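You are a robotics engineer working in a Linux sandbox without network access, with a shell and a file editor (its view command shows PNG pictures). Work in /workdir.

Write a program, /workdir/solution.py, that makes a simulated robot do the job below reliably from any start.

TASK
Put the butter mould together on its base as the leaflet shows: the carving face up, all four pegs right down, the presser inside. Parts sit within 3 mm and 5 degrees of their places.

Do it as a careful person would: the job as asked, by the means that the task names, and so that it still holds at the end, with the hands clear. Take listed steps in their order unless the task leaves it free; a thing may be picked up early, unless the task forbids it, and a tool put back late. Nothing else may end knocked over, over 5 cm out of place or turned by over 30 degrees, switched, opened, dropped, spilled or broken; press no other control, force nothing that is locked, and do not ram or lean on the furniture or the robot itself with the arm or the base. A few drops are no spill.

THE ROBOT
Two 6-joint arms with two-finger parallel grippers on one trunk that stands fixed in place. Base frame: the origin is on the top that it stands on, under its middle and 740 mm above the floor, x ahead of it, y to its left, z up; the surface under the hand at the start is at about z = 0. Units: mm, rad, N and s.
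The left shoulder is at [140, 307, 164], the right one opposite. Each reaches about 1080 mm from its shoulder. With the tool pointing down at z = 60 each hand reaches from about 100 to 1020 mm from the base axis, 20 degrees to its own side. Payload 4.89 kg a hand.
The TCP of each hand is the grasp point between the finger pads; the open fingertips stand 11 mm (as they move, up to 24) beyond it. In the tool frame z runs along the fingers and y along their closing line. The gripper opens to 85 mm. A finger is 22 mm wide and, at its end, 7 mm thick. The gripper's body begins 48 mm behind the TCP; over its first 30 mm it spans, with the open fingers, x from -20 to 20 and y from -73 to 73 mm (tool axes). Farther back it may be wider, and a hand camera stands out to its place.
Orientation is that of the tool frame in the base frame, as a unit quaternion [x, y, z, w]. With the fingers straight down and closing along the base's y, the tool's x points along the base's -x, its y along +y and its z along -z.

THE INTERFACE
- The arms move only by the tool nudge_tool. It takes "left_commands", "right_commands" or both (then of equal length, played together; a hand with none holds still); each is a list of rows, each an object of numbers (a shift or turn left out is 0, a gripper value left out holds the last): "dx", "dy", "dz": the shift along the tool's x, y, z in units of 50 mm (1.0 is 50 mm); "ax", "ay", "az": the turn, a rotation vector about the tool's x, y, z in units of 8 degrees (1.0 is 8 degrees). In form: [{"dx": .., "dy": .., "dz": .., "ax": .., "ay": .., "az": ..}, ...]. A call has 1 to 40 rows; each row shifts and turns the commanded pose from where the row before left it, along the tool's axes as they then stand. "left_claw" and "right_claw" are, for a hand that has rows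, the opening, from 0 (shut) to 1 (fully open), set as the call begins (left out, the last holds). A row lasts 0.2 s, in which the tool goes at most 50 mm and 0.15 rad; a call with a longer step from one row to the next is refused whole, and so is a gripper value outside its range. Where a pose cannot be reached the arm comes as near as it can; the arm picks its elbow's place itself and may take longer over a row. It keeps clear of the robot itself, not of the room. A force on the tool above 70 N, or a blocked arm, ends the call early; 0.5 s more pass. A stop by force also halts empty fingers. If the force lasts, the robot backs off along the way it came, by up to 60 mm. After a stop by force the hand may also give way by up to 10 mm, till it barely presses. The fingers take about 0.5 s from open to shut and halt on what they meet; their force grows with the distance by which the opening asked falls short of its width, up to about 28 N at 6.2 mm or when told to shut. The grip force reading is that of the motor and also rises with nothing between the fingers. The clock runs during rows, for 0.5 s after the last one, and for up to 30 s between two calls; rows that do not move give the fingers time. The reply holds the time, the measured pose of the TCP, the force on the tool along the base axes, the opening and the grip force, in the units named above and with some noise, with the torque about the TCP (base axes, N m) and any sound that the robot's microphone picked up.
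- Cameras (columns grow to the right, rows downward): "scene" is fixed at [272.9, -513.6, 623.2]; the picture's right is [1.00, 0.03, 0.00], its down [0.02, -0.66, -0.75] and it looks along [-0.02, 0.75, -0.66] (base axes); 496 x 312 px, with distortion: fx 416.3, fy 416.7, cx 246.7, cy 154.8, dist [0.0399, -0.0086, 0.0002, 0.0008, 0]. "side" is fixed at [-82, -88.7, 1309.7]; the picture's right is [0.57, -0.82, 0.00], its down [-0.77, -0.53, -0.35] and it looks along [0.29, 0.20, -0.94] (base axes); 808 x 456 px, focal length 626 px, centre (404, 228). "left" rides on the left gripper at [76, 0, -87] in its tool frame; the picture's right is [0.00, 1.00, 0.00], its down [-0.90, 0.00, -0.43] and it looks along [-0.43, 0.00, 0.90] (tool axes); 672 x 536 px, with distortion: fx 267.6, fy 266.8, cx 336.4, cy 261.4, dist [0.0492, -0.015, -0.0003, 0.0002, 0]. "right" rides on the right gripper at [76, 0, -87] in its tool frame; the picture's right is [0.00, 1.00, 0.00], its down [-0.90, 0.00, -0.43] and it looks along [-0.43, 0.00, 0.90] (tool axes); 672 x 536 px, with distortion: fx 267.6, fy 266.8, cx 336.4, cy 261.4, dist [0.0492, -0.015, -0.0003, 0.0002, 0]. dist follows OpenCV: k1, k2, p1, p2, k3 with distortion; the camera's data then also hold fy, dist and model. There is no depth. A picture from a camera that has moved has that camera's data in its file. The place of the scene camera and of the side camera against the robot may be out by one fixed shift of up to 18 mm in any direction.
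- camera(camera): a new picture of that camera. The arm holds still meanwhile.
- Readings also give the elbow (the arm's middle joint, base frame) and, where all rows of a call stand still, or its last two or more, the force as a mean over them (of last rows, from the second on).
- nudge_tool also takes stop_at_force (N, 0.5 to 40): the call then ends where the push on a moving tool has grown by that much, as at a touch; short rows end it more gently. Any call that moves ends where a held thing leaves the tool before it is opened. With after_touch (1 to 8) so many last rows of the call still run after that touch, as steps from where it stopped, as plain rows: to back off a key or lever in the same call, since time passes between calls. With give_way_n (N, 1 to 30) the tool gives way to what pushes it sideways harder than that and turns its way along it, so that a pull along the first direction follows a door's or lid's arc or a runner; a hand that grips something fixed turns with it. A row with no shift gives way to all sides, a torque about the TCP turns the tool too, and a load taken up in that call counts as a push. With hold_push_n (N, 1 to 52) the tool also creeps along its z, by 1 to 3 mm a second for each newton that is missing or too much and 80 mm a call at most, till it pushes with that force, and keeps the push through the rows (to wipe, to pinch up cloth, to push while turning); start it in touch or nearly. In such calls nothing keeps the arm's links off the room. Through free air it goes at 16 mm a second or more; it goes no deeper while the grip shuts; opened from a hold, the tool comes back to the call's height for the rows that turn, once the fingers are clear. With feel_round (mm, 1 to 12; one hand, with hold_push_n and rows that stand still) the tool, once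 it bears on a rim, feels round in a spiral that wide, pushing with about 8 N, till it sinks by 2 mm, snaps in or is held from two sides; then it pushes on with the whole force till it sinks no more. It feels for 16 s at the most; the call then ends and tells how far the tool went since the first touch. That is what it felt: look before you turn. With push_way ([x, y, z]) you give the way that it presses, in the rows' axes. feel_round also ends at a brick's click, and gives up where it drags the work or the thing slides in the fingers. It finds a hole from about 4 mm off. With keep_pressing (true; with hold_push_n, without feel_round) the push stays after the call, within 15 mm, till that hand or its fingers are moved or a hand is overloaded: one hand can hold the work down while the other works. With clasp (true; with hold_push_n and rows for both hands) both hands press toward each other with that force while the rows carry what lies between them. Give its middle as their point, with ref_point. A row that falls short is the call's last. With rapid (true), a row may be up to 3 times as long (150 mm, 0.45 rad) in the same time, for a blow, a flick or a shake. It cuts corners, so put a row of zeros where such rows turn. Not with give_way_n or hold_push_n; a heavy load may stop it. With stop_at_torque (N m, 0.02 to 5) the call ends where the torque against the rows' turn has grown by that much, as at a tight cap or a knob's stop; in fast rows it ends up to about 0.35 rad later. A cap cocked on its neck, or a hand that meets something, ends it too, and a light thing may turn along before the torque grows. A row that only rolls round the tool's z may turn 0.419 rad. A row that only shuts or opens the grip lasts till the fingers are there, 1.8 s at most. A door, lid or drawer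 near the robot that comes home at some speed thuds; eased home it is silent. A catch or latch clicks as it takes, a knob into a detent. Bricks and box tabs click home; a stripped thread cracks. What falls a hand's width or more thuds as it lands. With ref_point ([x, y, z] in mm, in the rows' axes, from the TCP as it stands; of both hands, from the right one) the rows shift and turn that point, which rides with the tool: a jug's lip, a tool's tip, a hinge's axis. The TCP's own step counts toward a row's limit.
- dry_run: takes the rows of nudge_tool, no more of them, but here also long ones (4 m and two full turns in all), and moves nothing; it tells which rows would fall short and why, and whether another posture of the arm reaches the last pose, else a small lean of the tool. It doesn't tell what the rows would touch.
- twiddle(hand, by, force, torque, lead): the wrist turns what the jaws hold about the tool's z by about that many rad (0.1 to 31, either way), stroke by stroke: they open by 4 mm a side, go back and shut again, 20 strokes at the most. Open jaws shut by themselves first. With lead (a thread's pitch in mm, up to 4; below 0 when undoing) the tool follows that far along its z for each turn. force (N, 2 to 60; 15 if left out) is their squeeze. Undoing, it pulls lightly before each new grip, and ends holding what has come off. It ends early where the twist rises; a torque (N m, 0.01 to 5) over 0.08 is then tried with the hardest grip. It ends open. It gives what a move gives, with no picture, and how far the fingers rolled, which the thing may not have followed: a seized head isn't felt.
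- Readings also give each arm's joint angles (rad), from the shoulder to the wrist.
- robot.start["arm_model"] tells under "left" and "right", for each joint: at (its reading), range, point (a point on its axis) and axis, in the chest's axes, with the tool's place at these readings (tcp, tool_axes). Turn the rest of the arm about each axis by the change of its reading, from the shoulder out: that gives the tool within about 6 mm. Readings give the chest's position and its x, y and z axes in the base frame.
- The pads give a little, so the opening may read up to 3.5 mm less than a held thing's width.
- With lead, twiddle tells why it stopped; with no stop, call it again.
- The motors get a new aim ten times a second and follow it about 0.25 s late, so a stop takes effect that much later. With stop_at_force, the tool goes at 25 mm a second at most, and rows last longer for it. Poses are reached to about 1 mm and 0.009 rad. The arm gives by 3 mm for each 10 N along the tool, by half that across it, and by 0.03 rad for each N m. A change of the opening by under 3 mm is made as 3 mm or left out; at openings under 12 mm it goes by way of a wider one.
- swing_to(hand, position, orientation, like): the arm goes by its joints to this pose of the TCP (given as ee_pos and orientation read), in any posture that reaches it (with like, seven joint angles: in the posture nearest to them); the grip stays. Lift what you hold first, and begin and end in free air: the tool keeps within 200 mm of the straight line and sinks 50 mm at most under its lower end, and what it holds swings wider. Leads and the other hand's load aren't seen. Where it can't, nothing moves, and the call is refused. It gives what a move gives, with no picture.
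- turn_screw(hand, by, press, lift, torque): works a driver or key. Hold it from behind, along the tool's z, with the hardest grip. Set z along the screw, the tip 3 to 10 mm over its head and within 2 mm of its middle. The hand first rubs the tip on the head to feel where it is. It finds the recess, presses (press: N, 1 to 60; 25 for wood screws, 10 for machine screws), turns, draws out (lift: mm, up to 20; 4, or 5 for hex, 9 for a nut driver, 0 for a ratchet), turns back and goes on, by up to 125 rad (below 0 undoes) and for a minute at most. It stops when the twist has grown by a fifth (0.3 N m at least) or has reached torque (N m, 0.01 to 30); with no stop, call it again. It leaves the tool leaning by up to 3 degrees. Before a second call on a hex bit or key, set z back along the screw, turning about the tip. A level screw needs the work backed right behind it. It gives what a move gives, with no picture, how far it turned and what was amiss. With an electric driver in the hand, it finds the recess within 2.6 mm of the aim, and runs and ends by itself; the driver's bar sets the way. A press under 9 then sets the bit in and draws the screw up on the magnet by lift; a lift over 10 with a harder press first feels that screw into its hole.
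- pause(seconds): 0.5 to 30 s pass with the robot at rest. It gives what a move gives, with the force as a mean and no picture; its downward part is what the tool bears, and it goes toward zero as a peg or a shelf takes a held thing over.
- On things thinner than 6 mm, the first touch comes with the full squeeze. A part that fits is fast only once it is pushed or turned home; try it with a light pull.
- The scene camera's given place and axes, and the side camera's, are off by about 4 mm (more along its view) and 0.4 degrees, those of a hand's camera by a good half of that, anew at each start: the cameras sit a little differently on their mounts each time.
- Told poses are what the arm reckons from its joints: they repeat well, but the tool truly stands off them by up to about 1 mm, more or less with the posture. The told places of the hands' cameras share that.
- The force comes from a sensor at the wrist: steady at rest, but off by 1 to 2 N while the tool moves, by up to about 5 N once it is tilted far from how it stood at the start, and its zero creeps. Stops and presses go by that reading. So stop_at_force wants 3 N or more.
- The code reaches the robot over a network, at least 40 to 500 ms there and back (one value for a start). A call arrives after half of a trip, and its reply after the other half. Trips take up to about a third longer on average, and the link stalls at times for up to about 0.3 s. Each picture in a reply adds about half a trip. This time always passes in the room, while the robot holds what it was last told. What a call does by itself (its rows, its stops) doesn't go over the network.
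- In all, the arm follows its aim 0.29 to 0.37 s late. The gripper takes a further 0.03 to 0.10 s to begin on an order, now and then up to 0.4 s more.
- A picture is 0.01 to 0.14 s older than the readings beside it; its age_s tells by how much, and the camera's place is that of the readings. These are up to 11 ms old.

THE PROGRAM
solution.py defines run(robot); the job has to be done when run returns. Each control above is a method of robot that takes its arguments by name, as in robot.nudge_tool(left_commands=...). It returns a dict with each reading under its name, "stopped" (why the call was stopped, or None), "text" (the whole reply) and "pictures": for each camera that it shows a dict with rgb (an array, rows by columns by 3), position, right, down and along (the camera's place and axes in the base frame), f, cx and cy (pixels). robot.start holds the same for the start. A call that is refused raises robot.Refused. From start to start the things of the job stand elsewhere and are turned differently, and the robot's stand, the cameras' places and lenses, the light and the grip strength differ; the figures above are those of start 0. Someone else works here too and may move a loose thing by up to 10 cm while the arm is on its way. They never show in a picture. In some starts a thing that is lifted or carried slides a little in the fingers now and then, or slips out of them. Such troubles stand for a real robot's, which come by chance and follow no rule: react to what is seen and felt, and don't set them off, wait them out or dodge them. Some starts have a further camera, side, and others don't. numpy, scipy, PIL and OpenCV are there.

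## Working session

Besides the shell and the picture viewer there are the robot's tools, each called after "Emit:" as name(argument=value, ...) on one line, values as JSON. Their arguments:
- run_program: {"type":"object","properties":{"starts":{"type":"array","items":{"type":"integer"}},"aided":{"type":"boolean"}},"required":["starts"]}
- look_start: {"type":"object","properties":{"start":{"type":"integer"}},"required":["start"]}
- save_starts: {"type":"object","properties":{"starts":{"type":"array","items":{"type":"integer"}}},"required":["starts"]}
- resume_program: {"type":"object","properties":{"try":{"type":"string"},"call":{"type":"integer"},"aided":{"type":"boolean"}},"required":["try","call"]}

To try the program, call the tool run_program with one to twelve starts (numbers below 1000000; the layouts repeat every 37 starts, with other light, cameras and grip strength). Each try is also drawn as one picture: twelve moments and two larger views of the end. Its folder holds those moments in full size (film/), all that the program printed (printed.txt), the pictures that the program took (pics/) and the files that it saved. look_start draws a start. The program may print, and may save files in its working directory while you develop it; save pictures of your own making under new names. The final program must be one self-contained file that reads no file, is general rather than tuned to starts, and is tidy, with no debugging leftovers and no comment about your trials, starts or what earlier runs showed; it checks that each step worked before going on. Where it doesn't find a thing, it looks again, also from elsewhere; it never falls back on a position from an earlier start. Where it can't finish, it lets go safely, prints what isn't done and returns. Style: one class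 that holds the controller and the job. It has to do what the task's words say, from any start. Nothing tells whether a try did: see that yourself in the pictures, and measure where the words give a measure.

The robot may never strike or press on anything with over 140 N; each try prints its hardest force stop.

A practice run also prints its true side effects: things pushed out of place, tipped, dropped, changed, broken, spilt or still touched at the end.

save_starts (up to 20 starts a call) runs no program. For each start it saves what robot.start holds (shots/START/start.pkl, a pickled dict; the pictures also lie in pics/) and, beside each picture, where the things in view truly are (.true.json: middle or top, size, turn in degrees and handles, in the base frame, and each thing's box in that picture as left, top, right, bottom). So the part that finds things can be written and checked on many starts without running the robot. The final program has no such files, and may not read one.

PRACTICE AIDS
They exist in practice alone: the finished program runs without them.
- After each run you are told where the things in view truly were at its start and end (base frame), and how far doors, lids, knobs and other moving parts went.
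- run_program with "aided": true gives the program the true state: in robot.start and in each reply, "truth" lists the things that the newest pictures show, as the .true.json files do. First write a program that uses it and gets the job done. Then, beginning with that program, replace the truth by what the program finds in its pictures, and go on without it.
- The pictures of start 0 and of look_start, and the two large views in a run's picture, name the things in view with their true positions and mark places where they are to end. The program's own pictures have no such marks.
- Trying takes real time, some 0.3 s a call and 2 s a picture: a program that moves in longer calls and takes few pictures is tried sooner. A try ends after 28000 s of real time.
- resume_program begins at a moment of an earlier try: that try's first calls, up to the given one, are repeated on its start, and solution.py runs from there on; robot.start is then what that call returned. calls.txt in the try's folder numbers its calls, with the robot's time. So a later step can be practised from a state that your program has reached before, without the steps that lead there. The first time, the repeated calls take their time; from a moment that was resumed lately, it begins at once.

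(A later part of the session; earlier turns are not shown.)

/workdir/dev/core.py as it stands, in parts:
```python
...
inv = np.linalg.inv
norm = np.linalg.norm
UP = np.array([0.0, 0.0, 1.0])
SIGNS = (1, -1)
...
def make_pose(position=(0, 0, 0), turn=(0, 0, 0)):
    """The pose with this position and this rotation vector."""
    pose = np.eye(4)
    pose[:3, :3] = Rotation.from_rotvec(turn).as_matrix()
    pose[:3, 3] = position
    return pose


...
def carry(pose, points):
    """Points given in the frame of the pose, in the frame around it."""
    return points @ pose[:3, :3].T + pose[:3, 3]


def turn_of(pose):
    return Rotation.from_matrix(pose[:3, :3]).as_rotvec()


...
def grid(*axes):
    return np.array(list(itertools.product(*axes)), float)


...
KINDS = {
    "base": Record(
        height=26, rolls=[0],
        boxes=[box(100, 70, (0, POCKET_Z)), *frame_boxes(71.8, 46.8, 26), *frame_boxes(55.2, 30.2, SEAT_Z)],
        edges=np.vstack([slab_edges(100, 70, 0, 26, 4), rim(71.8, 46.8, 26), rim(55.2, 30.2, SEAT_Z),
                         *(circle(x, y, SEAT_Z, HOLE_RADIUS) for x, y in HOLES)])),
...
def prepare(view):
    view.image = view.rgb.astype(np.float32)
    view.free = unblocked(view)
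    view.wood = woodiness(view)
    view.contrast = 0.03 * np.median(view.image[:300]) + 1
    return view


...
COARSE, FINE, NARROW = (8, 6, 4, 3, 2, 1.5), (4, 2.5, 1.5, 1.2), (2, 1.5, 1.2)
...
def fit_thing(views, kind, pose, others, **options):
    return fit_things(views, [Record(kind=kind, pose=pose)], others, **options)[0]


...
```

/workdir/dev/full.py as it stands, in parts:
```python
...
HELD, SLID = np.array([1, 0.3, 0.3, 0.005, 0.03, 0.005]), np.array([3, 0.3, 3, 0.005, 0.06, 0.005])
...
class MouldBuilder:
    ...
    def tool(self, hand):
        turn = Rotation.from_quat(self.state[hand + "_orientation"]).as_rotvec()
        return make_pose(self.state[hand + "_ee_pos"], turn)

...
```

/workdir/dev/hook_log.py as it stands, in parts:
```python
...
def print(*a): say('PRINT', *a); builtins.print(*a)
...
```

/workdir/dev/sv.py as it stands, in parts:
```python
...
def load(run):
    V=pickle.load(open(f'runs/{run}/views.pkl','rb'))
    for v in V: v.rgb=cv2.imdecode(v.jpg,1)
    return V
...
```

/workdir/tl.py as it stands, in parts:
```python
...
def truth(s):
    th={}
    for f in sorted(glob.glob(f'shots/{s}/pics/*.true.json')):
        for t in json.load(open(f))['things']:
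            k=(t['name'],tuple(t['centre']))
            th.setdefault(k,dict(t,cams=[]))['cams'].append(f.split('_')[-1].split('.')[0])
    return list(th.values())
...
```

View /workdir/runs/018_start12/film.png

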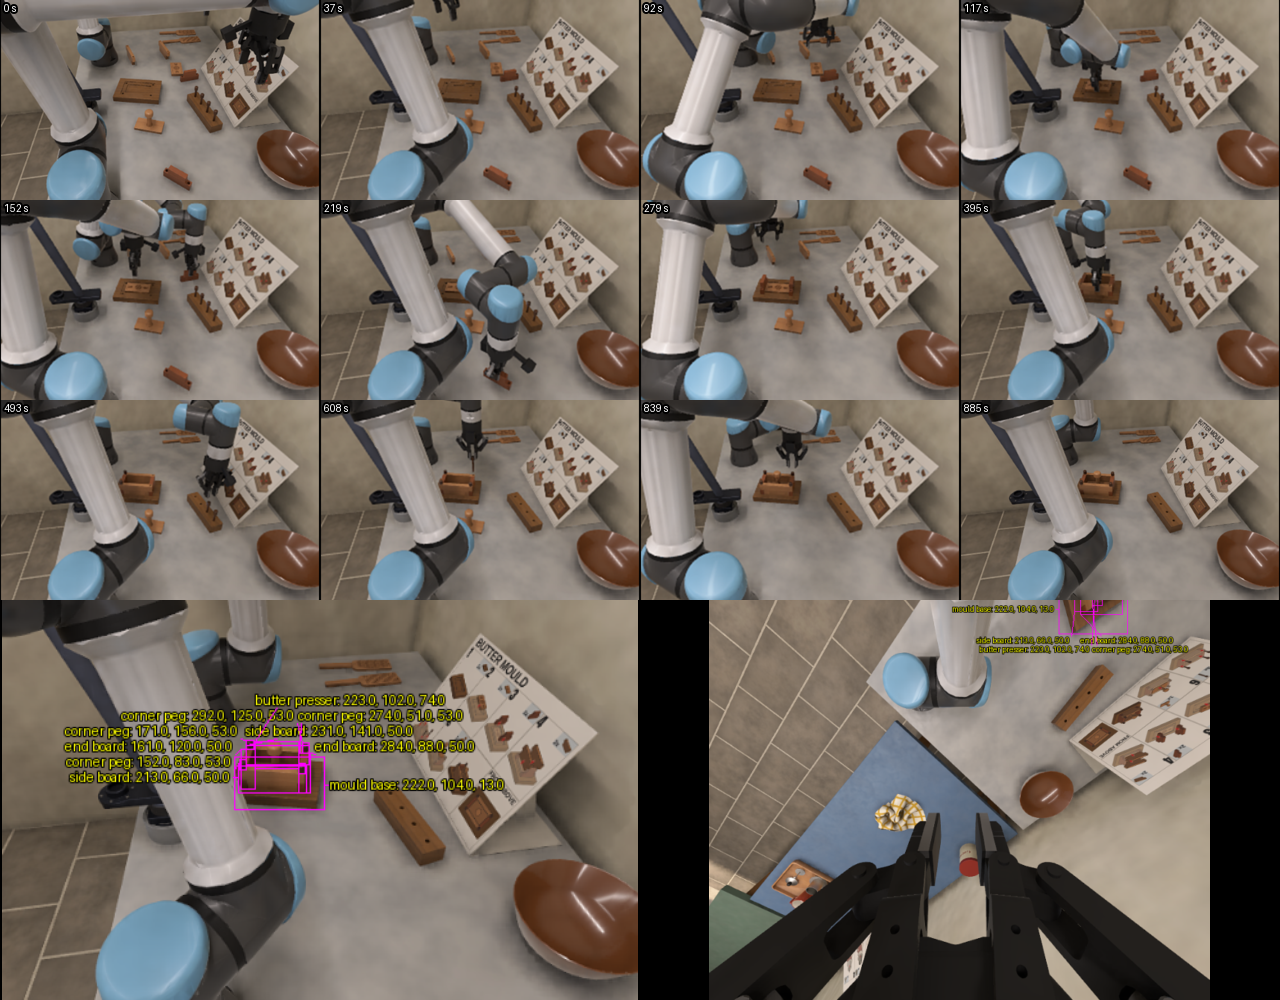

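```bash
cd /workdir && sed -n 455,880p runs/018_start12/log.txt | cut -c1-190 | grep -v "refit\|SEAT" | head -300
```

```text
    fit v68 base a0.95 n105 at [222.97 103.68   0.15] step [ 0.17 -0.25  0.4  -0.04  0.01  0.04]
    fit v68 side board a0.88 n101 at [213.49  66.53  22.43] step [ 0.84 -0.11  0.06  0.   -0.02 -0.2 ]
    SIGHT peg h 80.5 [ 0.51  1.17 80.53  0.27 -0.27 -0.21]
  #239 t517.0 l rows5 {'stop_at': 5.0} pos [273.7  51.6 176.2] F [0.1 0.4 0. ] w 14.8 g 36 
  #240 t519.8 l rows10 {'stop_at': 5.0} pos [273.8  51.7 150.6] F [-0.2  0.3 -0.3] w 14.8 g 37 
  #241 t522.9 l rows12 {'stop_at': 5.0} pos [274.   51.4 123.5] F [ 0.4  0.  -0.4] w 14.8 g 37 
  #242 t525.3 l rows8 {'stop_at': 5.0} pos [273.8  51.2 105.4] F [ 0.2  0.6 -0.6] w 14.8 g 37 
  #243 look v69
    fit v69 peg a0.67 n10 at [276.44  50.57  10.42] step [ 0.11 -0.12  0.   -0.01 -0.03 -0.  ]
    RIVAL peg a0.67->0.76 n16 [-12.92  -0.04   1.41  -0.03   9.78  -0.13]
    fit v69 base a0.89 n42 at [222.88 103.33   0.15] step [ 0.    0.36 -0.   -0.    0.    0.  ]
    SIGHT peg h -0.4 [-10.81   0.4   -0.43   0.26   9.48  -0.31]
  #244 t527.5 l rows4 {'left_cl': 0.26} pos [274.   51.3 104.6] F [-0.1  0.2 -1.1] w 22.3 g 0 
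  #245 t529.5 l rows6  pos [273.8  51.2 141.3] F [ 0.7  0.3 -1.3] w 22.3 g 0 
  #246 look v70
    fit v70 base a0.91 n49 at [222.7  103.64   0.15] step [ 0.26 -0.25 -0.   -0.   -0.    0.  ]
    fit v70 peg a0.77 n39 at [274.28  50.73  11.53] step [ 0.24 -0.24 -0.67 -0.11  0.06 -0.  ]
  #247 t531.2 l rows3  pos [273.5  51.3 145.3] F [ 0.4 -0.4 -0.1] w 22.3 g 0 
FETCH peg
TAKE left peg w15 c0.0 tilt0
TRAVEL left
  #248 t537.7 l rows20  pos [ 490.5 -148.1  142.9] F [ 0.   0.8 -0.8] w 22.3 g 0 
  #249 t539.3 l rows4 {'left_cl': 0.29} pos [ 490.5 -148.   142.9] F [-0.3  0.5 -0.2] w 25.2 g 0 
  #250 look v71
    fit v71 peg block a0.89 n159 at [474.6  -74.23   0.06] step [-0.12  0.32 -0.28  0.   -0.01 -0.01]
    fit v71 peg a0.71 n90 at [ 490.03 -147.47    8.53] step [-0.01  0.31 -0.33  0.01  0.01 -0.08]
  #251 t541.0 l rows3  pos [ 489.9 -148.1  137. ] F [-0.1  0.4 -0.3] w 25.2 g 0 
  #252 look v72
    fit v72 peg a0.70 n92 at [ 490.07 -147.96    8.24] step [-0.49  0.06 -0.28 -0.01  0.01 -0.16]
  #253 t542.7 l rows3  pos [ 490.1 -148.9  130.5] F [ 0.5  0.9 -0.7] w 25.2 g 0 
  #254 t545.9 l rows12 {'stop_at': 5.0} pos [ 489.8 -148.5  101.3] F [0.4 0.3 0. ] w 25.2 g 0 
  #255 t547.7 l rows4 {'left_cl': 0.0} pos [ 489.8 -148.5  101.5] F [0.4 0.1 0.1] w 14.8 g 36 
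  #256 look v73
    fit v73 peg a0.79 n56 at [ 490.06 -148.76    8.23] step [-0.41  0.6  -0.04  0.41  0.44  0.  ]
  #257 t551.5 l rows13  pos [ 490.2 -148.6  215.1] F [ 0.5  0.  -0.7] w 14.8 g 37 
PUT left
TRAVEL left
  #258 t555.0 l rows13  pos [293.8 124.2 214.2] F [ 0.5  0.1 -0.5] w 14.8 g 37 
  #259 look v74
    fit v74 peg a0.67 n102 at [294.08 124.13 120.8 ] step [ 0.16 -0.11 -0.11  0.31  0.44 -0.  ]
    RIVAL peg a0.67->0.79 n121 [ -3.43   2.04 -10.44  -0.63  -1.17   0.  ]
    fit v74 base a0.84 n148 at [223.48 103.16   0.14] step [-0.88  0.28 -0.01 -0.05  0.01 -0.06]
    fit v74 side board a0.84 n147 at [234.77 139.7   21.37] step [-0.47  0.13  0.05 -0.1  -0.13  0.53]
    SIGHT peg h 98.3 [-4.34  2.5  98.26 -0.05 -0.34  0.07]
  #260 t557.1 l rows4  pos [295.7 129.5 196.2] F [-0.6 -0.2 -0.4] w 14.8 g 36 
  #261 look v75
    fit v75 peg a0.75 n121 at [294.88 124.93  92.61] step [ 0.37 -0.21 -0.03 -0.2  -0.4   0.  ]
    fit v75 base a0.80 n149 at [223.49 103.27   0.05] step [ 0.02 -0.11 -0.09 -0.02  0.01  0.02]
    fit v75 side board a0.79 n125 at [234.71 139.64  21.4 ] step [-0.46  0.31  0.15 -0.06 -0.14  0.49]
    SIGHT peg h 80.5 [-0.13 -0.72 80.5  -0.04 -0.25  0.06]
  #262 t559.4 l rows5 {'stop_at': 5.0} pos [296.6 130.1 184.3] F [ 0.2 -0.2  0.4] w 14.8 g 37 
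  #263 t561.6 l rows10 {'stop_at': 5.0} pos [297.  130.1 171.6] F [0.4 0.5 0.6] w 14.8 g 37 in row 8 (left hand): the force on the tool changed by as much
  #264 look v76
    fit v76 peg a0.74 n88 at [295.56 123.82  68.04] step [-0.75  0.48  0.03  0.37  0.52  0.  ]
    fit v76 base a0.85 n150 at [223.2  103.13  -0.22] step [ 0.25  0.21 -0.27 -0.02  0.01 -0.02]
    fit v76 side board a0.85 n101 at [233.69 139.85  21.09] step [ 0.34  0.14  0.12 -0.04 -0.1   0.46]
    SIGHT peg h 56.2 [-1.83 -2.07 56.17  0.57  0.71  0.07]
  #265 t563.9 l rows5 {'stop_at': 5.0} pos [295.5 129.9 183.5] F [-0.2  0.4 -1. ] w 14.8 g 37 
  #266 t566.0 l rows10 {'stop_at': 5.0} pos [295.6 129.9 171.4] F [0.2 0.4 0.5] w 14.8 g 37 in row 7 (left hand): the force on the tool changed by as much
  #267 look v77
    fit v77 peg a0.75 n87 at [294.5  124.29  67.8 ] step [-0.27  0.11 -0.01  0.2   0.28  0.01]
    fit v77 base a0.82 n154 at [223.19 103.14  -0.29] step [ 0.01 -0.01 -0.07 -0.03  0.01 -0.15]
    fit v77 side board a0.81 n100 at [233.71 140.1   20.99] step [ 0.47 -0.11  0.09 -0.04 -0.1   0.54]
    SIGHT peg h 56.0 [-1.22 -1.17 55.98  0.58  0.55  0.22]
  #268 t568.4 l rows5 {'stop_at': 5.0} pos [294.9 129.9 184.3] F [ 0.7  0.7 -0.8] w 14.8 g 37 
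  #269 t570.5 l rows10 {'stop_at': 5.0} pos [294.8 129.8 171.6] F [0.5 0.  0.2] w 14.8 g 37 in row 7 (left hand): the force on the tool changed by as much
  #270 look v78
    fit v78 peg a0.80 n87 at [294.46 124.7   67.85] step [-0.39  0.2   0.01  0.17  0.26  0.  ]
    fit v78 base a0.83 n153 at [223.1  103.16  -0.4 ] step [ 0.09  0.   -0.11 -0.02  0.01  0.06]
    fit v78 side board a0.83 n99 at [233.57 139.96  20.89] step [ 0.44  0.05  0.08 -0.06 -0.1   0.51]
    SIGHT peg h 56.1 [-0.7  -1.43 56.11  0.11  0.59 -0.33]
  #271 t572.8 l rows5 {'stop_at': 5.0} pos [295.6 128.8 183. ] F [ 0.4  0.1 -1.2] w 14.8 g 37 
  #272 t574.9 l rows10 {'stop_at': 5.0} pos [296.1 128.9 171.5] F [ 0.  -0.1  1.5] w 14.8 g 37 in row 7 (left hand): the force on the tool changed by as much
  #273 look v79
    fit v79 peg a0.72 n85 at [295.58 123.45  68.  ] step [-0.79  0.51  0.03  0.34  0.52 -0.  ]
    fit v79 base a0.80 n147 at [223.25 103.07  -0.28] step [-0.16  0.05  0.13 -0.04 -0.01  0.05]
    fit v79 side board a0.82 n103 at [233.49 139.86  21.08] step [ 0.63  0.11  0.12 -0.05 -0.1   0.49]
    SIGHT peg h 56.1 [-2.09 -2.3  56.12  0.31  0.68 -0.37]
  #274 t577.2 l rows5 {'stop_at': 5.0} pos [294.7 128.1 183.9] F [ 0.4  0.  -1.2] w 14.8 g 37 
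  #275 t579.3 l rows10 {'stop_at': 5.0} pos [295.  128.  171.4] F [0.2 0.6 0.2] w 14.8 g 37 in row 7 (left hand): the force on the tool changed by as much
  #276 look v80
    fit v80 peg a0.73 n87 at [294.86 123.53  67.86] step [-0.1  -0.02 -0.01  0.04  0.14  0.  ]
    fit v80 base a0.86 n149 at [223.22 103.19  -0.32] step [ 0.06 -0.1  -0.05 -0.04  0.    0.01]
    fit v80 side board a0.83 n100 at [233.49 139.99  21.06] step [ 0.59  0.07  0.12 -0.05 -0.09  0.49]
    SIGHT peg h 56.0 [-1.9  -1.65 55.99  0.13  0.38  0.12]
  #277 t581.6 l rows5 {'stop_at': 5.0} pos [294.7 129.3 184. ] F [ 0.1  0.1 -0.9] w 14.8 g 37 
  #278 t583.7 l rows10 {'stop_at': 5.0} pos [295.6 128.9 171.4] F [-0.1 -0.1  0.7] w 14.8 g 36 in row 7 (left hand): the force on the tool changed by as much
  #279 look v81
    fit v81 peg a0.75 n86 at [295.47 124.74  67.83] step [-0.33  0.2   0.01  0.12  0.21 -0.  ]
    fit v81 base a0.83 n144 at [223.21 103.    -0.44] step [-0.04  0.18 -0.11 -0.02  0.01  0.02]
    fit v81 side board a0.85 n99 at [233.55 139.76  20.97] step [ 0.5   0.08  0.12 -0.01 -0.09  0.38]
    SIGHT peg h 56.0 [-0.58 -2.62 56.05  0.    0.21  0.09]
  #280 t586.0 l rows5 {'stop_at': 5.0} pos [294.7 128.  183.9] F [ 0.4  0.1 -0.8] w 14.8 g 36 
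  #281 t588.2 l rows10 {'stop_at': 5.0} pos [295.2 127.7 171.5] F [ 0.4 -0.4  0. ] w 14.8 g 37 in row 7 (left hand): the force on the tool changed by as much
  #282 look v82
    fit v82 peg a0.70 n88 at [295.41 123.69  67.82] step [-0.06  0.01 -0.01  0.05  0.12 -0.  ]
    fit v82 base a0.81 n147 at [223.41 103.29  -0.4 ] step [-0.12 -0.34  0.04 -0.02  0.    0.03]
    fit v82 side board a0.82 n102 at [233.66 140.02  21.03] step [ 0.55  0.14  0.13 -0.05 -0.08  0.36]
    SIGHT peg h 56.0 [-1.73 -2.15 55.99  0.09  0.34  0.06]
  #283 t590.5 l rows5 {'stop_at': 5.0} pos [294.3 129.  183.5] F [-0.1 -0.1 -1.3] w 14.8 g 37 
  #284 t592.7 l rows11 {'stop_at': 5.0} pos [294.7 128.6 171.7] F [ 0.4 -0.3  0.1] w 14.8 g 37 in row 8 (left hand): the force on the tool changed by as much
  #285 look v83
    fit v83 peg a0.77 n87 at [294.62 124.42  67.7 ] step [ 0.01 -0.06 -0.01 -0.01  0.03  0.  ]
    fit v83 base a0.83 n144 at [223.16 103.15  -0.44] step [ 0.21  0.2  -0.05 -0.02 -0.   -0.04]
    fit v83 side board a0.81 n100 at [233.44 139.91  21.01] step [ 0.55  0.09  0.14 -0.03 -0.08  0.37]
    SIGHT peg h 55.9 [-0.73 -1.85 55.9  -0.    0.41  0.08]
  #286 t595.0 l rows5 {'stop_at': 5.0} pos [294.9 126.6 183.5] F [ 0.3  0.  -1.1] w 14.8 g 37 
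  #287 t597.1 l rows10 {'stop_at': 5.0} pos [295.8 126.3 171.6] F [-0.2  0.4 -0.2] w 14.8 g 36 in row 7 (left hand): the force on the tool changed by as much
  #288 look v84
    fit v84 peg a0.72 n87 at [295.4  121.9   67.85] step [-0.35  0.25  0.02  0.15  0.23 -0.  ]
    fit v84 base a0.83 n146 at [223.28 103.35  -0.42] step [-0.07 -0.22  0.02 -0.03 -0.   -0.05]
    fit v84 side board a0.86 n102 at [233.74 140.11  20.98] step [ 0.42  0.03  0.07 -0.   -0.06  0.42]
    SIGHT peg h 56.0 [-3.46 -1.62 56.02  0.24  0.65  0.13]
  #289 t599.4 l rows5 {'stop_at': 5.0} pos [294.3 127.4 183.5] F [ 0.3 -0.1 -1.1] w 14.8 g 37 
  #290 t601.5 l rows10 {'stop_at': 5.0} pos [294.5 127.2 171.6] F [0.9 0.4 0.4] w 14.8 g 37 in row 7 (left hand): the force on the tool changed by as much
  #291 look v85
    fit v85 peg a0.76 n87 at [294.54 123.3   67.71] step [ 0.02 -0.1   0.   -0.03  0.    0.  ]
    fit v85 base a0.84 n143 at [223.23 102.83  -0.44] step [-0.09  0.51 -0.01 -0.02  0.    0.09]
    fit v85 side board a0.78 n99 at [233.64 139.63  20.98] step [ 0.43 -0.    0.06 -0.02 -0.06  0.32]
    SIGHT peg h 55.9 [-1.38 -1.44 55.87 -0.03  0.26  0.05]
  #292 t603.8 l rows5 {'stop_at': 5.0} pos [295.1 127.2 183.6] F [ 0.1  0.4 -0.6] w 14.8 g 37 
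  #293 t605.9 l rows10 {'stop_at': 5.0} pos [296.  127.  171.5] F [ 0.5  0.3 -0.2] w 14.8 g 37 in row 7 (left hand): the force on the tool changed by as much
  #294 look v86
    fit v86 peg a0.66 n87 at [295.9  123.1   67.59] step [-0.21  0.18  0.    0.13  0.2  -0.  ]
    fit v86 base a0.82 n146 at [223.29 103.23  -0.46] step [ 0.05 -0.4  -0.03 -0.02 -0.   -0.02]
    fit v86 side board a0.77 n103 at [233.62 140.12  20.99] step [ 0.54 -0.08  0.1  -0.04 -0.08  0.33]
    SIGHT peg h 55.8 [-2.36 -2.59 55.77  0.11  0.46  0.07]
  #295 t608.3 l rows5 {'stop_at': 5.0} pos [294.8 125.9 183.5] F [ 0.1  0.  -1.3] w 14.8 g 37 
  #296 t610.4 l rows10 {'stop_at': 5.0} pos [294.9 125.9 171.5] F [ 0.5 -0.1  0.3] w 14.8 g 37 in row 7 (left hand): the force on the tool changed by as much
PRINT the peg doesn't go into its place
REVIEW
  #297 t612.4 l rows6  pos [294.9 126.9 226.2] F [ 0.3  0.4 -1.3] w 14.8 g 37 
ROUND [223.2  102.77  12.56]
TRAVEL left
  #298 t618.2 l rows25  pos [132.6 219.4 209.6] F [ 0.7 -0.5 -0.8] w 14.8 g 37 
  #299 look v87
    fit v87 peg a0.69 n119 at [137.98 224.45 106.24] step [ 0.5  -0.3  -0.02 -0.15 -0.29  0.  ]
    RIVAL peg a0.69->0.78 n124 [ 1.61 -1.01 -3.37 -1.56 -2.64  0.01]
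TRAVEL left
  #300 t623.5 l rows19  pos [ 77.4  81.8 210. ] F [ 0.1  0.1 -0.9] w 14.8 g 37 
  #301 look v88
    fit v88 peg a0.79 n124 at [ 76.11  86.43 102.95] step [ 0.07 -0.15  0.01 -0.17 -0.22  0.  ]
TRAVEL left
  #302 t632.9 l rows40  pos [134.9  33.7 236.2] F [ 0.   0.4 -0.2] w 14.8 g 36 
  #303 t635.9 l rows11  pos [168.5 -34.2 209. ] F [ 1.   0.9 -0.5] w 14.8 g 37 
  #304 look v89
    fit v89 peg a0.90 n99 at [163.62 -33.41 102.12] step [-0.2   0.06  0.01  0.08  0.19  0.  ]
TRAVEL left
  #305 t639.6 l rows12  pos [315.3 -13.5 209.1] F [0.  0.2 0. ] w 14.8 g 37 
  #306 look v90
    fit v90 peg a0.74 n124 at [311.84 -17.02 101.82] step [-0.11  0.01  0.01 -0.02  0.07 -0.  ]
    RIVAL peg a0.74->0.77 n132 [-2.47  1.29 -6.62 -0.41 -0.67  0.01]
TRAVEL left
  #307 t643.7 l rows14  pos [370.6 124.  209. ] F [ 0.2  0.1 -1. ] w 14.8 g 36 
  #308 look v91
    fit v91 peg a0.77 n136 at [373.31 116.84  95.28] step [ 0.14 -0.09  0.01 -0.07 -0.22  0.02]
TRAVEL left
  #309 t648.3 l rows16  pos [279.3 240.3 209.1] F [ 0.7 -0.4 -1. ] w 14.8 g 36 
  #310 look v92
    fit v92 peg a0.79 n136 at [286.37 238.52  95.24] step [ 0.05  0.02  0.02  0.03 -0.04  0.01]
STOCK views [87, 88, 89, 90, 91, 92]
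    RIVAL peg a0.87->0.77 n447 [-0.06 -0.26  0.44 -0.23  0.03 -0.  ]
   took 1 s missing [] undone ['peg', 'presser'] wall 849.0
PUT left
TRAVEL left
  #311 t655.4 l rows21  pos [294.4 124.2 213.5] F [ 0.4  0.2 -1.1] w 14.8 g 37 
  #312 look v93
    fit v93 peg a0.70 n134 at [293.26 117.    99.73] step [ 0.04  0.13 -0.01  0.08 -0.01  0.  ]
    RIVAL peg a0.70->0.72 n146 [-2.37  1.29 -6.01 -0.42 -0.72  0.01]
    fit v93 base a0.83 n146 at [223.5  103.4   -0.22] step [-0.14 -0.    0.11 -0.04 -0.    0.03]
    fit v93 side board a0.81 n129 at [233.69 140.29  21.9 ] step [ 0.13 -0.1  -0.15 -0.    0.01  0.13]
    SIGHT peg h 81.5 [-8.88  4.04 81.54 -1.31 -2.61  0.42]
  #313 t657.5 l rows4  pos [298.8 139.9 211.3] F [-0.4 -0.2 -0.5] w 14.8 g 37 
  #314 look v94
    fit v94 peg a0.75 n146 at [295.94 124.52  91.75] step [ 0.59 -0.14 -0.08 -0.18 -0.53  0.01]
    fit v94 base a0.84 n154 at [223.42 103.43  -0.37] step [ 0.09 -0.   -0.15 -0.03  0.01  0.02]
    fit v94 side board a0.88 n117 at [233.76 140.28  21.81] step [-0.05 -0.11 -0.12  0.01  0.03  0.01]
    SIGHT peg h 79.7 [-0.03 -1.74 79.74 -0.15 -0.23 -0.02]
  #315 t659.8 l rows5 {'stop_at': 5.0} pos [298.1 140.2 199.2] F [ 0.4  0.4 -1. ] w 14.8 g 36 
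  #316 t662.8 l rows11 {'stop_at': 5.0} pos [298.  140.2 173.6] F [ 0.8 -0.1 -0.8] w 14.8 g 37 
  #317 t666.0 l rows12 {'stop_at': 5.0} pos [298.3 140.1 146. ] F [ 1.4  0.3 -0.5] w 14.8 g 37 
  #318 t668.4 l rows8 {'stop_at': 5.0} pos [298.4 140.7 127.8] F [ 0.   0.3 -0.3] w 14.8 g 37 
  #319 look v95
    fit v95 peg a0.32 n33 at [295.01 122.74   9.03] step [-1.24  0.77  0.22  0.33  0.54 -0.01]
    RIVAL peg a0.32->0.28 n99 [16.16 -9.44 -0.75 -5.1  -8.76  0.06]
    fit v95 base a0.83 n146 at [222.91 103.16  -0.41] step [ 0.43  0.39 -0.03  0.01  0.02 -0.1 ]
    SIGHT peg h -3.2 [-0.32 -1.97 -3.18  0.04  0.23  0.07]
  #320 t670.6 l rows4 {'left_cl': 0.26} pos [298.5 140.6 126.7] F [ 0.5  0.3 -0.3] w 22.3 g 0 
  #321 t672.7 l rows6  pos [298.8 142.7 162.8] F [-0.1  0.  -0.6] w 22.3 g 0 
  #322 look v96
    fit v96 base a0.81 n150 at [223.09 103.12  -0.4 ] step [-0.19 -0.    0.   -0.02 -0.    0.07]
    fit v96 peg a0.50 n45 at [294.03 123.09  12.61] step [-0.95 -0.21  0.62 -0.37 -0.39  0.  ]
    RIVAL peg a0.50->0.42 n76 [-0.07 -0.62  4.36 -0.29  0.32  0.  ]
FETCH presser
TAKE left presser w32 c0.0 tilt0
TRAVEL left
  #323 t677.9 l rows20  pos [ 249.7 -110.3  142.6] F [ 0.6  0.3 -1. ] w 22.3 g 0 
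  #324 t679.7 l rows4 {'left_cl': 0.49} pos [ 249.7 -110.3  142.6] F [ 1.   0.5 -0.6] w 42.3 g 0 
  #325 look v97
    fit v97 base a0.63 n146 at [223.07 104.42  -0.81] step [ 0.35 -1.25 -0.41  0.02 -0.03 -0.26]
    fit v97 presser a0.71 n177 at [ 247.88 -110.1    -1.08] step [ 1.49 -0.29 -0.29 -0.06 -0.04  0.15]
  #326 t681.6 l rows4  pos [ 247.8 -109.8  119. ] F [ 0.7  0.  -0.6] w 42.3 g 0 
  #327 look v98
    fit v98 presser a0.78 n176 at [ 247.68 -109.65   -2.07] step [ 0.35 -0.35 -0.99 -0.   -0.07  0.12]
  #328 t683.3 l rows3  pos [ 248.1 -108.9  111.2] F [ 0.4  0.1 -0.7] w 42.3 g 0 
  #329 t686.5 l rows12 {'stop_at': 5.0} pos [ 248.1 -109.5   81.2] F [ 1.1  0.3 -0.6] w 42.3 g 0 
  #330 t688.3 l rows4 {'left_cl': 0.0} pos [ 248.  -109.5   81.3] F [ 0.7  0.5 -0.8] w 31.6 g 37 
  #331 look v99
    fit v99 presser a0.66 n126 at [ 248.16 -109.35   -1.69] step [ 0.07  0.03  0.12 -0.02  0.55 -0.07]
  #332 t692.3 l rows13  pos [ 249.2 -109.4  203.1] F [-0.1  0.3 -2.2] w 31.6 g 36 
PUT left
TRAVEL left
  #333 t694.9 l rows9  pos [223.3 102.5 202.3] F [-0.2 -0.5 -1.8] w 31.6 g 37 
  #334 look v100
    fit v100 presser a0.62 n128 at [224.29 102.6  119.48] step [-0.63  0.17 -0.01  0.1   0.55 -0.14]
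    RIVAL presser a0.62->0.71 n145 [-0.05 -0.16 -3.36 -0.17  3.4   0.02]
    fit v100 base a0.81 n155 at [223.58 103.51  -0.36] step [-0.37 -0.5   0.04  0.    0.01 -0.08]
    SIGHT presser h 88.9 [-1.43 -0.14 84.49 -0.08  4.61  0.  ]
  #335 t697.1 l rows4  pos [229.3 101.5 182.5] F [-0.2  0.2 -0.9] w 31.6 g 37 
  #336 look v101
    fit v101 presser a0.75 n145 at [223.67 102.94  96.16] step [-0.16 -0.13  0.01 -0.13  0.09  0.04]
    fit v101 base a0.90 n137 at [223.23 103.37  -0.52] step [ 0.31  0.23 -0.16 -0.   -0.01  0.  ]
    SIGHT presser h 64.9 [-0.83 -0.25 64.68  0.12  0.11  0.02]
  #337 t700.4 l rows10 {'stop_at': 5.0} pos [227.4  97.7 170.2] F [ 0.9  0.1 -1.2] w 31.6 g 37 
  #338 t702.6 l rows7 {'stop_at': 5.0} pos [227.   97.6 164.1] F [ 0.3  0.3 -1.7] w 31.6 g 37 
  #339 t704.2 l rows4 {'stop_at': 5.0} pos [224.2  95.9 164.4] F [ 0.   0.5 -2.1] w 31.6 g 36 
  #340 t710.2 l rows25 {'stop_at': 5.0} pos [227.3  99.8 159.2] F [ 0.2 -0.1 -1.7] w 31.6 g 36 
  #341 t712.4 l rows7 {'stop_at': 5.0} pos [227.8 100.8 153.5] F [ 0.9 -0.1 -1.5] w 31.6 g 37 
  #342 t716.5 l rows16 {'stop_at': 5.0} pos [227.6 100.9 115.7] F [-1.1  0.8 -0.5] w 31.6 g 37 in row 16 (left hand): the force on the tool changed by as muc
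  #343 look v102
    fit v102 presser a0.64 n75 at [221.09 102.77  29.53] step [ 0.57  0.26  0.19  0.09  0.13 -0.03]
    RIVAL presser a0.64->0.74 n75 [-2.95  0.04  0.6   0.08  2.11 -0.09]
    fit v102 base a0.91 n115 at [223.13 103.51  -0.44] step [ 0.13 -0.12  0.08  0.01  0.01  0.02]
    SIGHT presser h 0.4 [-1.26  1.11 -1.42 -0.02  1.96 -0.09]
  #344 t718.9 l rows4 {'left_cl': 0.46} pos [228.7 100.7 115.7] F [ 0.   0.3 -1. ] w 39.1 g 0 
  #345 t720.8 l rows6  pos [231.4 100.4 151.9] F [ 0.5 -0.1 -1.6] w 39.1 g 0 
  #346 look v103
    fit v103 base a0.88 n125 at [223.27 103.5   -0.51] step [-0.14 -0.02 -0.07 -0.    0.   -0.01]
    fit v103 presser a0.79 n105 at [223.5  101.45  31.96] step [-0.85  1.74  0.48  0.69 -0.33 -0.09]
REVIEW
ROUND [223.2  103.44  12.49]
TRAVEL left
  #347 t728.6 l rows33  pos [213.5 251.2 210.4] F [ 0.7  0.3 -0.7] w 39.1 g 0 
  #348 look v104
TRAVEL left
  #349 t732.9 l rows16  pos [ 89.8 169.  211.1] F [ 1.3 -0.2 -0.4] w 39.1 g 0 
  #350 look v105
TRAVEL left
  #351 t742.0 l rows40  pos [102.9  48.9 216.4] F [ 0.4  0.7 -0.3] w 39.1 g 0 
  #352 t745.2 l rows12  pos [100.   21.1 210. ] F [ 0.5  0.  -0.5] w 39.1 g 0 
  #353 look v106
TRAVEL left
  #354 t748.9 l rows13  pos [233.3 -44.3 209.8] F [ 0.7  0.6 -0.6] w 39.1 g 0 
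  #355 look v107
TRAVEL left
  #356 t752.5 l rows13  pos [356.5  37.7 209.3] F [ 0.2 -0.6 -0.6] w 39.1 g 0 
  #357 look v108
TRAVEL left
  #358 t756.2 l rows13  pos [346.8 185.7 210.4] F [ 1.   0.3 -1.1] w 39.1 g 0 
  #359 look v109
STOCK views [104, 105, 106, 107, 108, 109]
    SEARCH peg a0.73 m1.03 at [337.96 181.2    6.72] up [-0.49  0.87  0.05]
   took 3 s missing [] undone ['peg'] wall 849.0
FETCH peg
RELAYS peg
TAKE left peg w8 c19.5 tilt75
TRAVEL left
  #360 t763.2 l rows6  pos [337.9 180.6 144.9] F [ 0.8  0.3 -0.2] w 39.1 g 0 
  #361 t765.0 l rows4 {'left_cl': 0.21} pos [337.9 180.6 144.9] F [0.9 0.1 0.1] w 18.0 g 0 
  #362 look v110
    fit v110 base a0.97 n166 at [222.86 103.07  -0.28] step [ 0.37  0.53 -0.36  0.05 -0.02 -0.01]
    fit v110 peg a0.71 n202 at [357.74 145.9    4.25] step [ 0.22 -0.37 -0.03  0.01 -0.12 -0.01]
  #363 t767.5 l rows7  pos [337.7 180.5  62.4] F [ 1.  -0.3 -0.6] w 18.0 g 0 
  #364 look v111
    fit v111 peg a0.59 n202 at [358.03 145.83   4.45] step [-0.22  0.21 -0.2  -0.01  0.28  0.01]
  #365 t769.2 l rows3  pos [338.8 179.2  56.3] F [ 0.8  0.5 -0.4] w 18.0 g 0 
  #366 t772.5 l rows13 {'stop_at': 5.0} pos [342.8 174.4  27.5] F [1.3 0.7 0.1] w 18.0 g 0 
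  #367 t774.3 l rows4 {'left_cl': 0.0} pos [342.8 174.4  27.5] F [ 1.3  0.5 -0.3] w 8.1 g 37 
  #368 look v112
    fit v112 peg a0.52 n150 at [358.59 147.     3.78] step [-0.17 -0.67  0.93 -1.02  0.19 -0.01]
  #369 t778.2 l rows13  pos [342.7 174.5 147.6] F [ 1.1  0.1 -1.1] w 8.1 g 36 
RELAYS peg
HAND_OVER left w15 c0.0 tilt0
TRAVEL left
  #370 t784.5 l rows27  pos [230.5 -79.7 176. ] F [ 1.3  1.  -0.5] w 8.1 g 37 
  #371 t786.2 r rows4 {'right_c': 0.36} pos [ 231.9 -406.6  694.6] F [ 0.1  0.2 -0.3] w 30.7 g 0 
TRAVEL right
  #372 t790.7 r rows18  pos [ 230.  -217.7  321.2] F [-2.3  1.7  0.6] w 30.7 g 0 
  #373 look v113
    fit v113 peg a0.85 n151 at [231.19 -75.86 136.97] step [-0.02  1.   -0.8   1.84  0.11  0.01]
    RIVAL peg a0.85->0.94 n150 [ 0.16 -3.01 -0.03 -2.29 -0.12  0.01]
  #374 t793.6 r rows8  pos [ 230.  -150.5  232.8] F [-1.6  1.9  0.1] w 30.7 g 0 
  #375 t796.8 r rows12 {'stop_at': 5.0} pos [ 231.  -133.8  208.7] F [-1.7  2.5  1.1] w 30.7 g 0 
  #376 t798.8 r rows4 {'right_c': 0.0} pos [ 230.1 -133.5  208.7] F [-2.2  1.3  1.9] w 14.8 g 37 
  #377 t800.5 l rows4 {'left_cl': 0.28} pos [230.7 -79.7 175.7] F [ 0.9  1.7 -0.4] w 23.5 g 0 
  #378 t803.7 l rows12  pos [230.2   5.7 287.1] F [ 1.1  0.7 -0.6] w 23.5 g 0 
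  #379 look v114
    fit v114 peg a0.46 n113 at [231.37 -78.   135.12] step [-0.56  0.35 -0.03  0.13  0.22  0.01]
    RIVAL peg a0.46->0.72 n96 [ 9.64  6.42  2.08  5.36 -8.36  0.03]
PUT right
```

```bash
cd /workdir && cat > dev/t20.py <<'E'
"""in-hand estimate against the truth, per view"""
import sys; sys.path[:0]=['.','dev']
from sv import *
np.set_printoptions(suppress=True,precision=1,linewidth=200)
NAME={'plate':'carved plate','end board':'end board','side board':'side board','peg':'corner peg','presser':'butter presser'}
for run in sys.argv[1:]:
    V=pickle.load(open(f'runs/{run}/views.pkl','rb'))
    for v in V:
        if not v.load or not v.truth: continue
        est=carry(v.load.grip,KINDS[v.load.kind].height/2*UP)
        c=[t for t in v.truth if t['name']==NAME[v.load.kind]] if 'name' in v.truth[0] else None
        if c is None: print(v.truth[0]); break
        if not c: print(v.n,'unseen'); continue
        key='middle' if 'middle' in c[0] else list(c[0])[1]
        tr=min((carry(inv(v.tool),np.array(t[key],float)) for t in c),key=lambda p:norm(p-est))
        print(run,v.n,v.load.kind,'est(before)',est,'true',tr,'diff',tr-est)
E
python dev/t20.py 018_start12; python dev/sv.py 018_start12 73 74 75 76 -z 260,120,420,330,2.1
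```

```text
018_start12 14 plate est(before) [ 0.1 -0.  18.4] true [ 1.1  0.2 18.9] diff [1.1 0.2 0.5]
018_start12 15 plate est(before) [ 0.5 -0.  18.4] true [ 0.3 -0.1 19. ] diff [-0.2 -0.1  0.6]
018_start12 16 plate est(before) [ 0.6  0.  18.4] true [-0.1  0.  19. ] diff [-0.7  0.   0.6]
018_start12 17 plate est(before) [ 0.7  0.  18.3] true [ 0.9  0.  18.9] diff [0.2 0.  0.6]
018_start12 21 end board est(before) [-1.  -0.1 28.9] true [ 0.2  0.3 28.5] diff [ 1.2  0.3 -0.5]
018_start12 22 end board est(before) [-0.8 -0.1 29. ] true [-0.4  0.9 28.5] diff [ 0.4  1.1 -0.5]
018_start12 23 end board est(before) [-0.9 -0.2 29.1] true [-1.1  0.3 29.4] diff [-0.3  0.5  0.3]
018_start12 24 end board est(before) [-0.8 -0.2 29.1] true [-0.9  0.6 28.7] diff [-0.1  0.8 -0.3]
018_start12 28 end board est(before) [ 0.1  0.  29. ] true [-0.6 -0.3 28.4] diff [-0.7 -0.4 -0.6]
018_start12 29 end board est(before) [-1.5 -0.  33.5] true [-0.3 -0.6 28.6] diff [ 1.2 -0.5 -4.9]
018_start12 30 end board est(before) [-1.7  0.  33.4] true [ 0.3  0.  28.4] diff [ 2. -0. -5.]
018_start12 31 end board est(before) [-0.5 -0.  29. ] true [ 0.3 -0.4 28.7] diff [ 0.8 -0.4 -0.3]
018_start12 35 side board est(before) [20.6  0.2 35.1] true [19.9  0.  34.5] diff [-0.7 -0.2 -0.6]
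018_start12 36 side board est(before) [20.4  0.2 35.2] true [20.5 -0.5 35.1] diff [ 0.1 -0.6 -0. ]
018_start12 37 side board est(before) [16.9  0.  37.3] true [20.7 -0.3 34.7] diff [ 3.8 -0.3 -2.7]
018_start12 38 side board est(before) [17.   0.  37.3] true [21.1 -0.4 32.8] diff [ 4.1 -0.5 -4.6]
018_start12 39 side board est(before) [21.6 -0.  34.1] true [21.5 -0.7 33.6] diff [-0.1 -0.7 -0.4]
018_start12 43 side board est(before) [ 9.8 -0.1 28.6] true [ 9.6  0.4 27.9] diff [-0.2  0.5 -0.6]
018_start12 44 side board est(before) [ 9.6  0.1 28.6] true [10.5  0.2 28.2] diff [ 0.9  0.1 -0.4]
018_start12 45 side board est(before) [ 9.4 -0.1 28.8] true [ 9.9  0.6 28.8] diff [ 0.5  0.7 -0. ]
018_start12 46 side board est(before) [ 9.2 -0.1 29. ] true [10.7  0.3 28.5] diff [ 1.4  0.3 -0.5]
018_start12 50 peg est(before) [ 0.1  0.3 52.2] true [-0.5  1.  52.2] diff [-0.6  0.8  0. ]
018_start12 51 peg est(before) [-3.7  0.2 56.1] true [-0.3  0.8 53.5] diff [ 3.5  0.6 -2.6]
018_start12 52 peg est(before) [-3.   0.7 56.1] true [-0.2  0.  52.6] diff [ 2.9 -0.7 -3.5]
018_start12 53 peg est(before) [-2.8  0.7 56.1] true [-0.3  0.9 52.3] diff [ 2.5  0.2 -3.8]
018_start12 54 peg est(before) [-2.8  0.7 56.1] true [-0.8  1.1 52.3] diff [ 2.1  0.4 -3.8]
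018_start12 55 peg est(before) [-2.8  0.7 56.1] true [-0.8  1.2 52.4] diff [ 2.   0.5 -3.7]
018_start12 59 peg est(before) [ 0.5 -0.  52.3] true [ 0.2  1.4 52.4] diff [-0.3  1.5  0.2]
018_start12 60 peg est(before) [ 2.4  0.1 55.2] true [ 0.2  0.9 53.1] diff [-2.2  0.9 -2.1]
018_start12 61 peg est(before) [-2.7  0.6 56.4] true [-0.2  0.6 52.6] diff [ 2.5  0.  -3.8]
018_start12 62 peg est(before) [-2.5  0.6 56.4] true [-0.9  1.1 52.7] diff [ 1.6  0.5 -3.7]
018_start12 66 peg est(before) [ 0.9 -0.  52.3] true [ 0.1  0.7 52.6] diff [-0.8  0.7  0.3]
018_start12 67 peg est(before) [-1.3  0.2 54.9] true [ 0.9  0.5 53.2] diff [ 2.3  0.4 -1.7]
018_start12 68 peg est(before) [-0.9  0.7 54.9] true [ 1.8  0.3 53.1] diff [ 2.7 -0.4 -1.8]
018_start12 69 peg est(before) [-1.   0.7 54.9] true [ 1.2  0.5 52.8] diff [ 2.1 -0.2 -2.1]
018_start12 73 peg est(before) [ 0.5  0.1 52.8] true [ 0.7 -0.4 52.5] diff [ 0.1 -0.5 -0.2]
018_start12 74 peg est(before) [ 0.3 -0.1 52.8] true [ 1.  -0.4 54.2] diff [ 0.7 -0.3  1.4]
018_start12 75 peg est(before) [-4.2 -0.1 63.3] true [ 1.2 -0.3 54.4] diff [ 5.4 -0.2 -8.9]
018_start12 76 peg est(before) [-4.1 -0.1 63.3] true [ 1.  -0.3 53.7] diff [ 5.1 -0.2 -9.6]
018_start12 77 peg est(before) [-4.6 -0.1 63.3] true [ 0.7 -0.1 53.5] diff [ 5.3 -0.  -9.7]
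018_start12 78 peg est(before) [-4.6 -0.  63.3] true [ 1.1 -0.8 53.6] diff [ 5.7 -0.8 -9.7]
018_start12 79 peg est(before) [-4.8  0.  63.3] true [ 1.  -0.2 53.8] diff [ 5.8 -0.2 -9.5]
018_start12 80 peg est(before) [-5.3 -0.  63.3] true [ 1.3 -0.3 53.7] diff [ 6.6 -0.3 -9.5]
018_start12 81 peg est(before) [-5.3  0.  63.3] true [ 0.9 -0.8 53.7] diff [ 6.2 -0.9 -9.5]
018_start12 82 peg est(before) [-5.5  0.  63.3] true [ 0.9 -0.8 53.7] diff [ 6.4 -0.8 -9.5]
018_start12 83 peg est(before) [-5.5  0.  63.3] true [ 1.2 -0.9 53.6] diff [ 6.7 -1.  -9.6]
018_start12 84 peg est(before) [-5.4  0.1 63.3] true [ 1.3 -1.  53.8] diff [ 6.7 -1.  -9.5]
018_start12 85 peg est(before) [-5.6  0.  63.2] true [ 1.4 -0.9 53.7] diff [ 7.  -1.  -9.6]
018_start12 86 peg est(before) [-5.6  0.1 63.2] true [ 1.5 -0.4 53.6] diff [ 7.1 -0.5 -9.7]
018_start12 87 peg est(before) [-5.7  0.1 63.2] true [ 1.3  0.5 54. ] diff [ 7.   0.4 -9.3]
018_start12 88 peg est(before) [-5.7  0.1 66.7] true [ 0.7  0.8 54.1] diff [  6.4   0.7 -12.6]
018_start12 89 peg est(before) [-5.8  0.2 66.7] true [ 0.5  0.5 54.3] diff [  6.3   0.3 -12.4]
018_start12 90 peg est(before) [-5.8  0.2 66.7] true [ 1.5 -0.5 54. ] diff [  7.4  -0.7 -12.7]
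018_start12 91 peg est(before) [-9.1  0.3 73.4] true [ 1.4 -0.6 54.1] diff [ 10.5  -0.9 -19.3]
018_start12 92 peg est(before) [-9.1  0.4 73.4] true [ 1.6  0.4 54.1] diff [ 10.7   0.1 -19.3]
018_start12 93 peg est(before) [-9.   0.3 73.3] true [ 0.8  0.  54.5] diff [  9.8  -0.3 -18.8]
018_start12 94 peg est(before) [-12.1   0.3  79.5] true [ 1.   0.1 54.1] diff [ 13.1  -0.2 -25.4]
018_start12 95 peg est(before) [-11.9   0.2  79.6] true [ 1.6 -0.6 54. ] diff [ 13.5  -0.9 -25.6]
018_start12 99 presser est(before) [-0.2 -0.1 41.4] true [-0.2  0.5 39.6] diff [ 0.   0.6 -1.8]
018_start12 100 presser est(before) [-0.7 -0.1 41.3] true [ 0.2 -0.4 39.7] diff [ 0.9 -0.4 -1.5]
018_start12 101 presser est(before) [-2.8  0.  44.7] true [ 0.6 -0.1 39.6] diff [ 3.4 -0.1 -5.1]
018_start12 102 presser est(before) [-2.7 -0.  44.7] true [ 0.4  0.6 38.8] diff [ 3.1  0.6 -5.9]
018_start12 112 peg est(before) [12.2  0.1 18.8] true [13.4 -0.3 19. ] diff [ 1.2 -0.4  0.2]
018_start12 113 peg est(before) [13.1  0.1 18.6] true [12.5  0.2 18.6] diff [-0.6  0.1  0.1]
018_start12 114 peg est(before) [-1.2 -0.2 51.6] true [-0.9  0.5 51.4] diff [ 0.3  0.8 -0.2]
018_start12 115 peg est(before) [-5.6  0.6 50.2] true [-1.2  0.4 52.5] diff [ 4.4 -0.2  2.4]
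018_start12 116 peg est(before) [-2.2  0.6 52. ] true [-1.4  0.7 51.8] diff [ 0.9  0.1 -0.1]
018_start12 117 peg est(before) [-2.2  0.7 52. ] true [-1.8  0.  51.5] diff [ 0.4 -0.7 -0.5]
```

View /workdir/a.jpg

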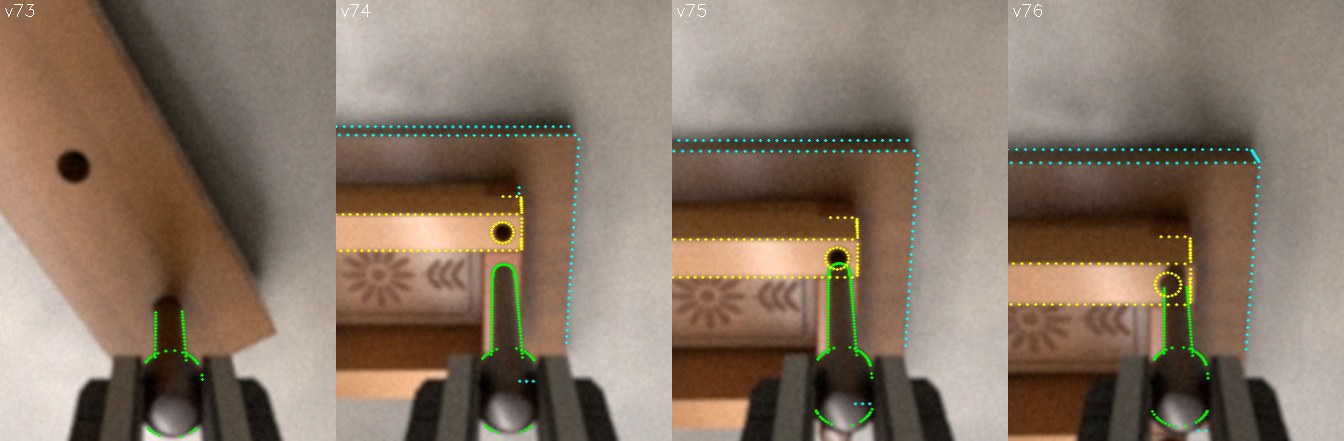

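```bash
cd /workdir && cat > dev/t21.py <<'E'
"""in-hand tracking: sequence replay and recovery from made-up slides"""
import sys; sys.path[:0]=['.','dev']
from sv import *
np.set_printoptions(suppress=True,precision=1,linewidth=200)
NAME={'plate':'carved plate','end board':'end board','side board':'side board','peg':'corner peg','presser':'butter presser'}
FIRST=np.array([0.7,0.4,0.3,0.01,0.02,0.005]); HELD=np.array([0.15,0.2,0.3,0.005,0.03,0.005]); SLID=np.array([0.4,0.2,3,0.005,0.06,0.005])
SL=[make_pose((0,0,z),(0,t,0)) for z,t in [(0,0),(3.5,0),(7,0),(11,0),(-3.5,0)]+[(z,s*t) for z in (0,5) for t in (0.08,0.18) for s in SIGNS]]
LAM=float(sys.argv[1]); MARG=float(sys.argv[2])
def score(f): return f.support-LAM*(f.count-f.support)
def track(v,kind,grip,others,first=False):
    down=v.tool[2,:3]*-1
    pads=v.tool@make_pose((0,0,12),(0,np.arctan2(down[0],down[2]),0))
    def ff(s,sp,r): return fit_thing([v],kind,pads@s@inv(pads)@v.tool@grip,others,spreads=sp,reaches=r,pivot=pads)
    f=ff(np.eye(4),FIRST if first else HELD,NARROW)
    if not first:
        r=max((ff(s,SLID,COARSE) for s in SL),key=score)
        if score(r)>score(f)+MARG*f.count+3: f=r; f.riv=1
    return (inv(v.tool)@f.pose if f.agreement>0.45 else grip),f
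def far(kind,a,b):
    p=grid(KINDS[kind].foot[0]*np.array(SIGNS),[0],[0]); return norm(carry(a,p)-carry(b,p),axis=1).max()
res=[]
for run in sys.argv[3:]:
    V=load(run); prev=None
    for v in V:
        if not v.load: prev=None; continue
        prepare(v); kind=v.load.kind; others=v.fits[0][2]
        first=prev is None or prev!=(v.hand,kind)
        if first: grip=v.load.grip; anchor=grip
        prev=(v.hand,kind)
        g,f=track(v,kind,grip,others,first)
        est=carry(g,KINDS[kind].height/2*UP)
        c=[t for t in (v.truth or []) if t['name']==NAME[kind]]
        tr=min((carry(inv(v.tool),np.array(t['middle'],float)) for t in c),key=lambda p:norm(p-est)) if c else est*np.nan
        errs=[]
        if not first and v.n%2==0:
            pads=make_pose((0,0,12))
            for z,t in ((2,0),(5,0),(9,0),(2,.05),(2,-.05),(5,.14),(5,-.14)):
                g2,_=track(v,kind,inv(pads@make_pose((0,0,z),(0,t,0))@inv(pads))@g,others); errs.append(far(kind,g,g2))
            res+=errs
        print(v.n,kind[:4],f'a{f.agreement:.2f} n{f.count}','R' if hasattr(f,'riv') else ' ','err',tr-est,'pitch %.1f'%np.degrees(turn_of(g@inv(anchor)))[1],np.array(errs) if errs else '')
        grip=g
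res=np.array(res); print(len(res),'>1:',(res>1).mean(),'>2:',(res>2).mean())
E
time python dev/t21.py 1 0.1 017_start12 018_start12
```

```text
Traceback (most recent call last):
  File "/workdir/dev/t21.py", line 33, in <module>
    tr=min((carry(inv(v.tool),np.array(t['middle'],float)) for t in c),key=lambda p:norm(p-est)) if c else est*np.nan
       ~~~^^^^^^^^^^^^^^^^^^^^^^^^^^^^^^^^^^^^^^^^^^^^^^^^^^^^^^^^^^^^^^^^^^^^^^^^^^^^^^^^^^^^^^
  File "/workdir/dev/t21.py", line 33, in <genexpr>
    tr=min((carry(inv(v.tool),np.array(t['middle'],float)) for t in c),key=lambda p:norm(p-est)) if c else est*np.nan
                                       ~^^^^^^^^^^
KeyError: 'middle'

real	0m1.045s
user	0m1.144s
sys	0m0.100s
```

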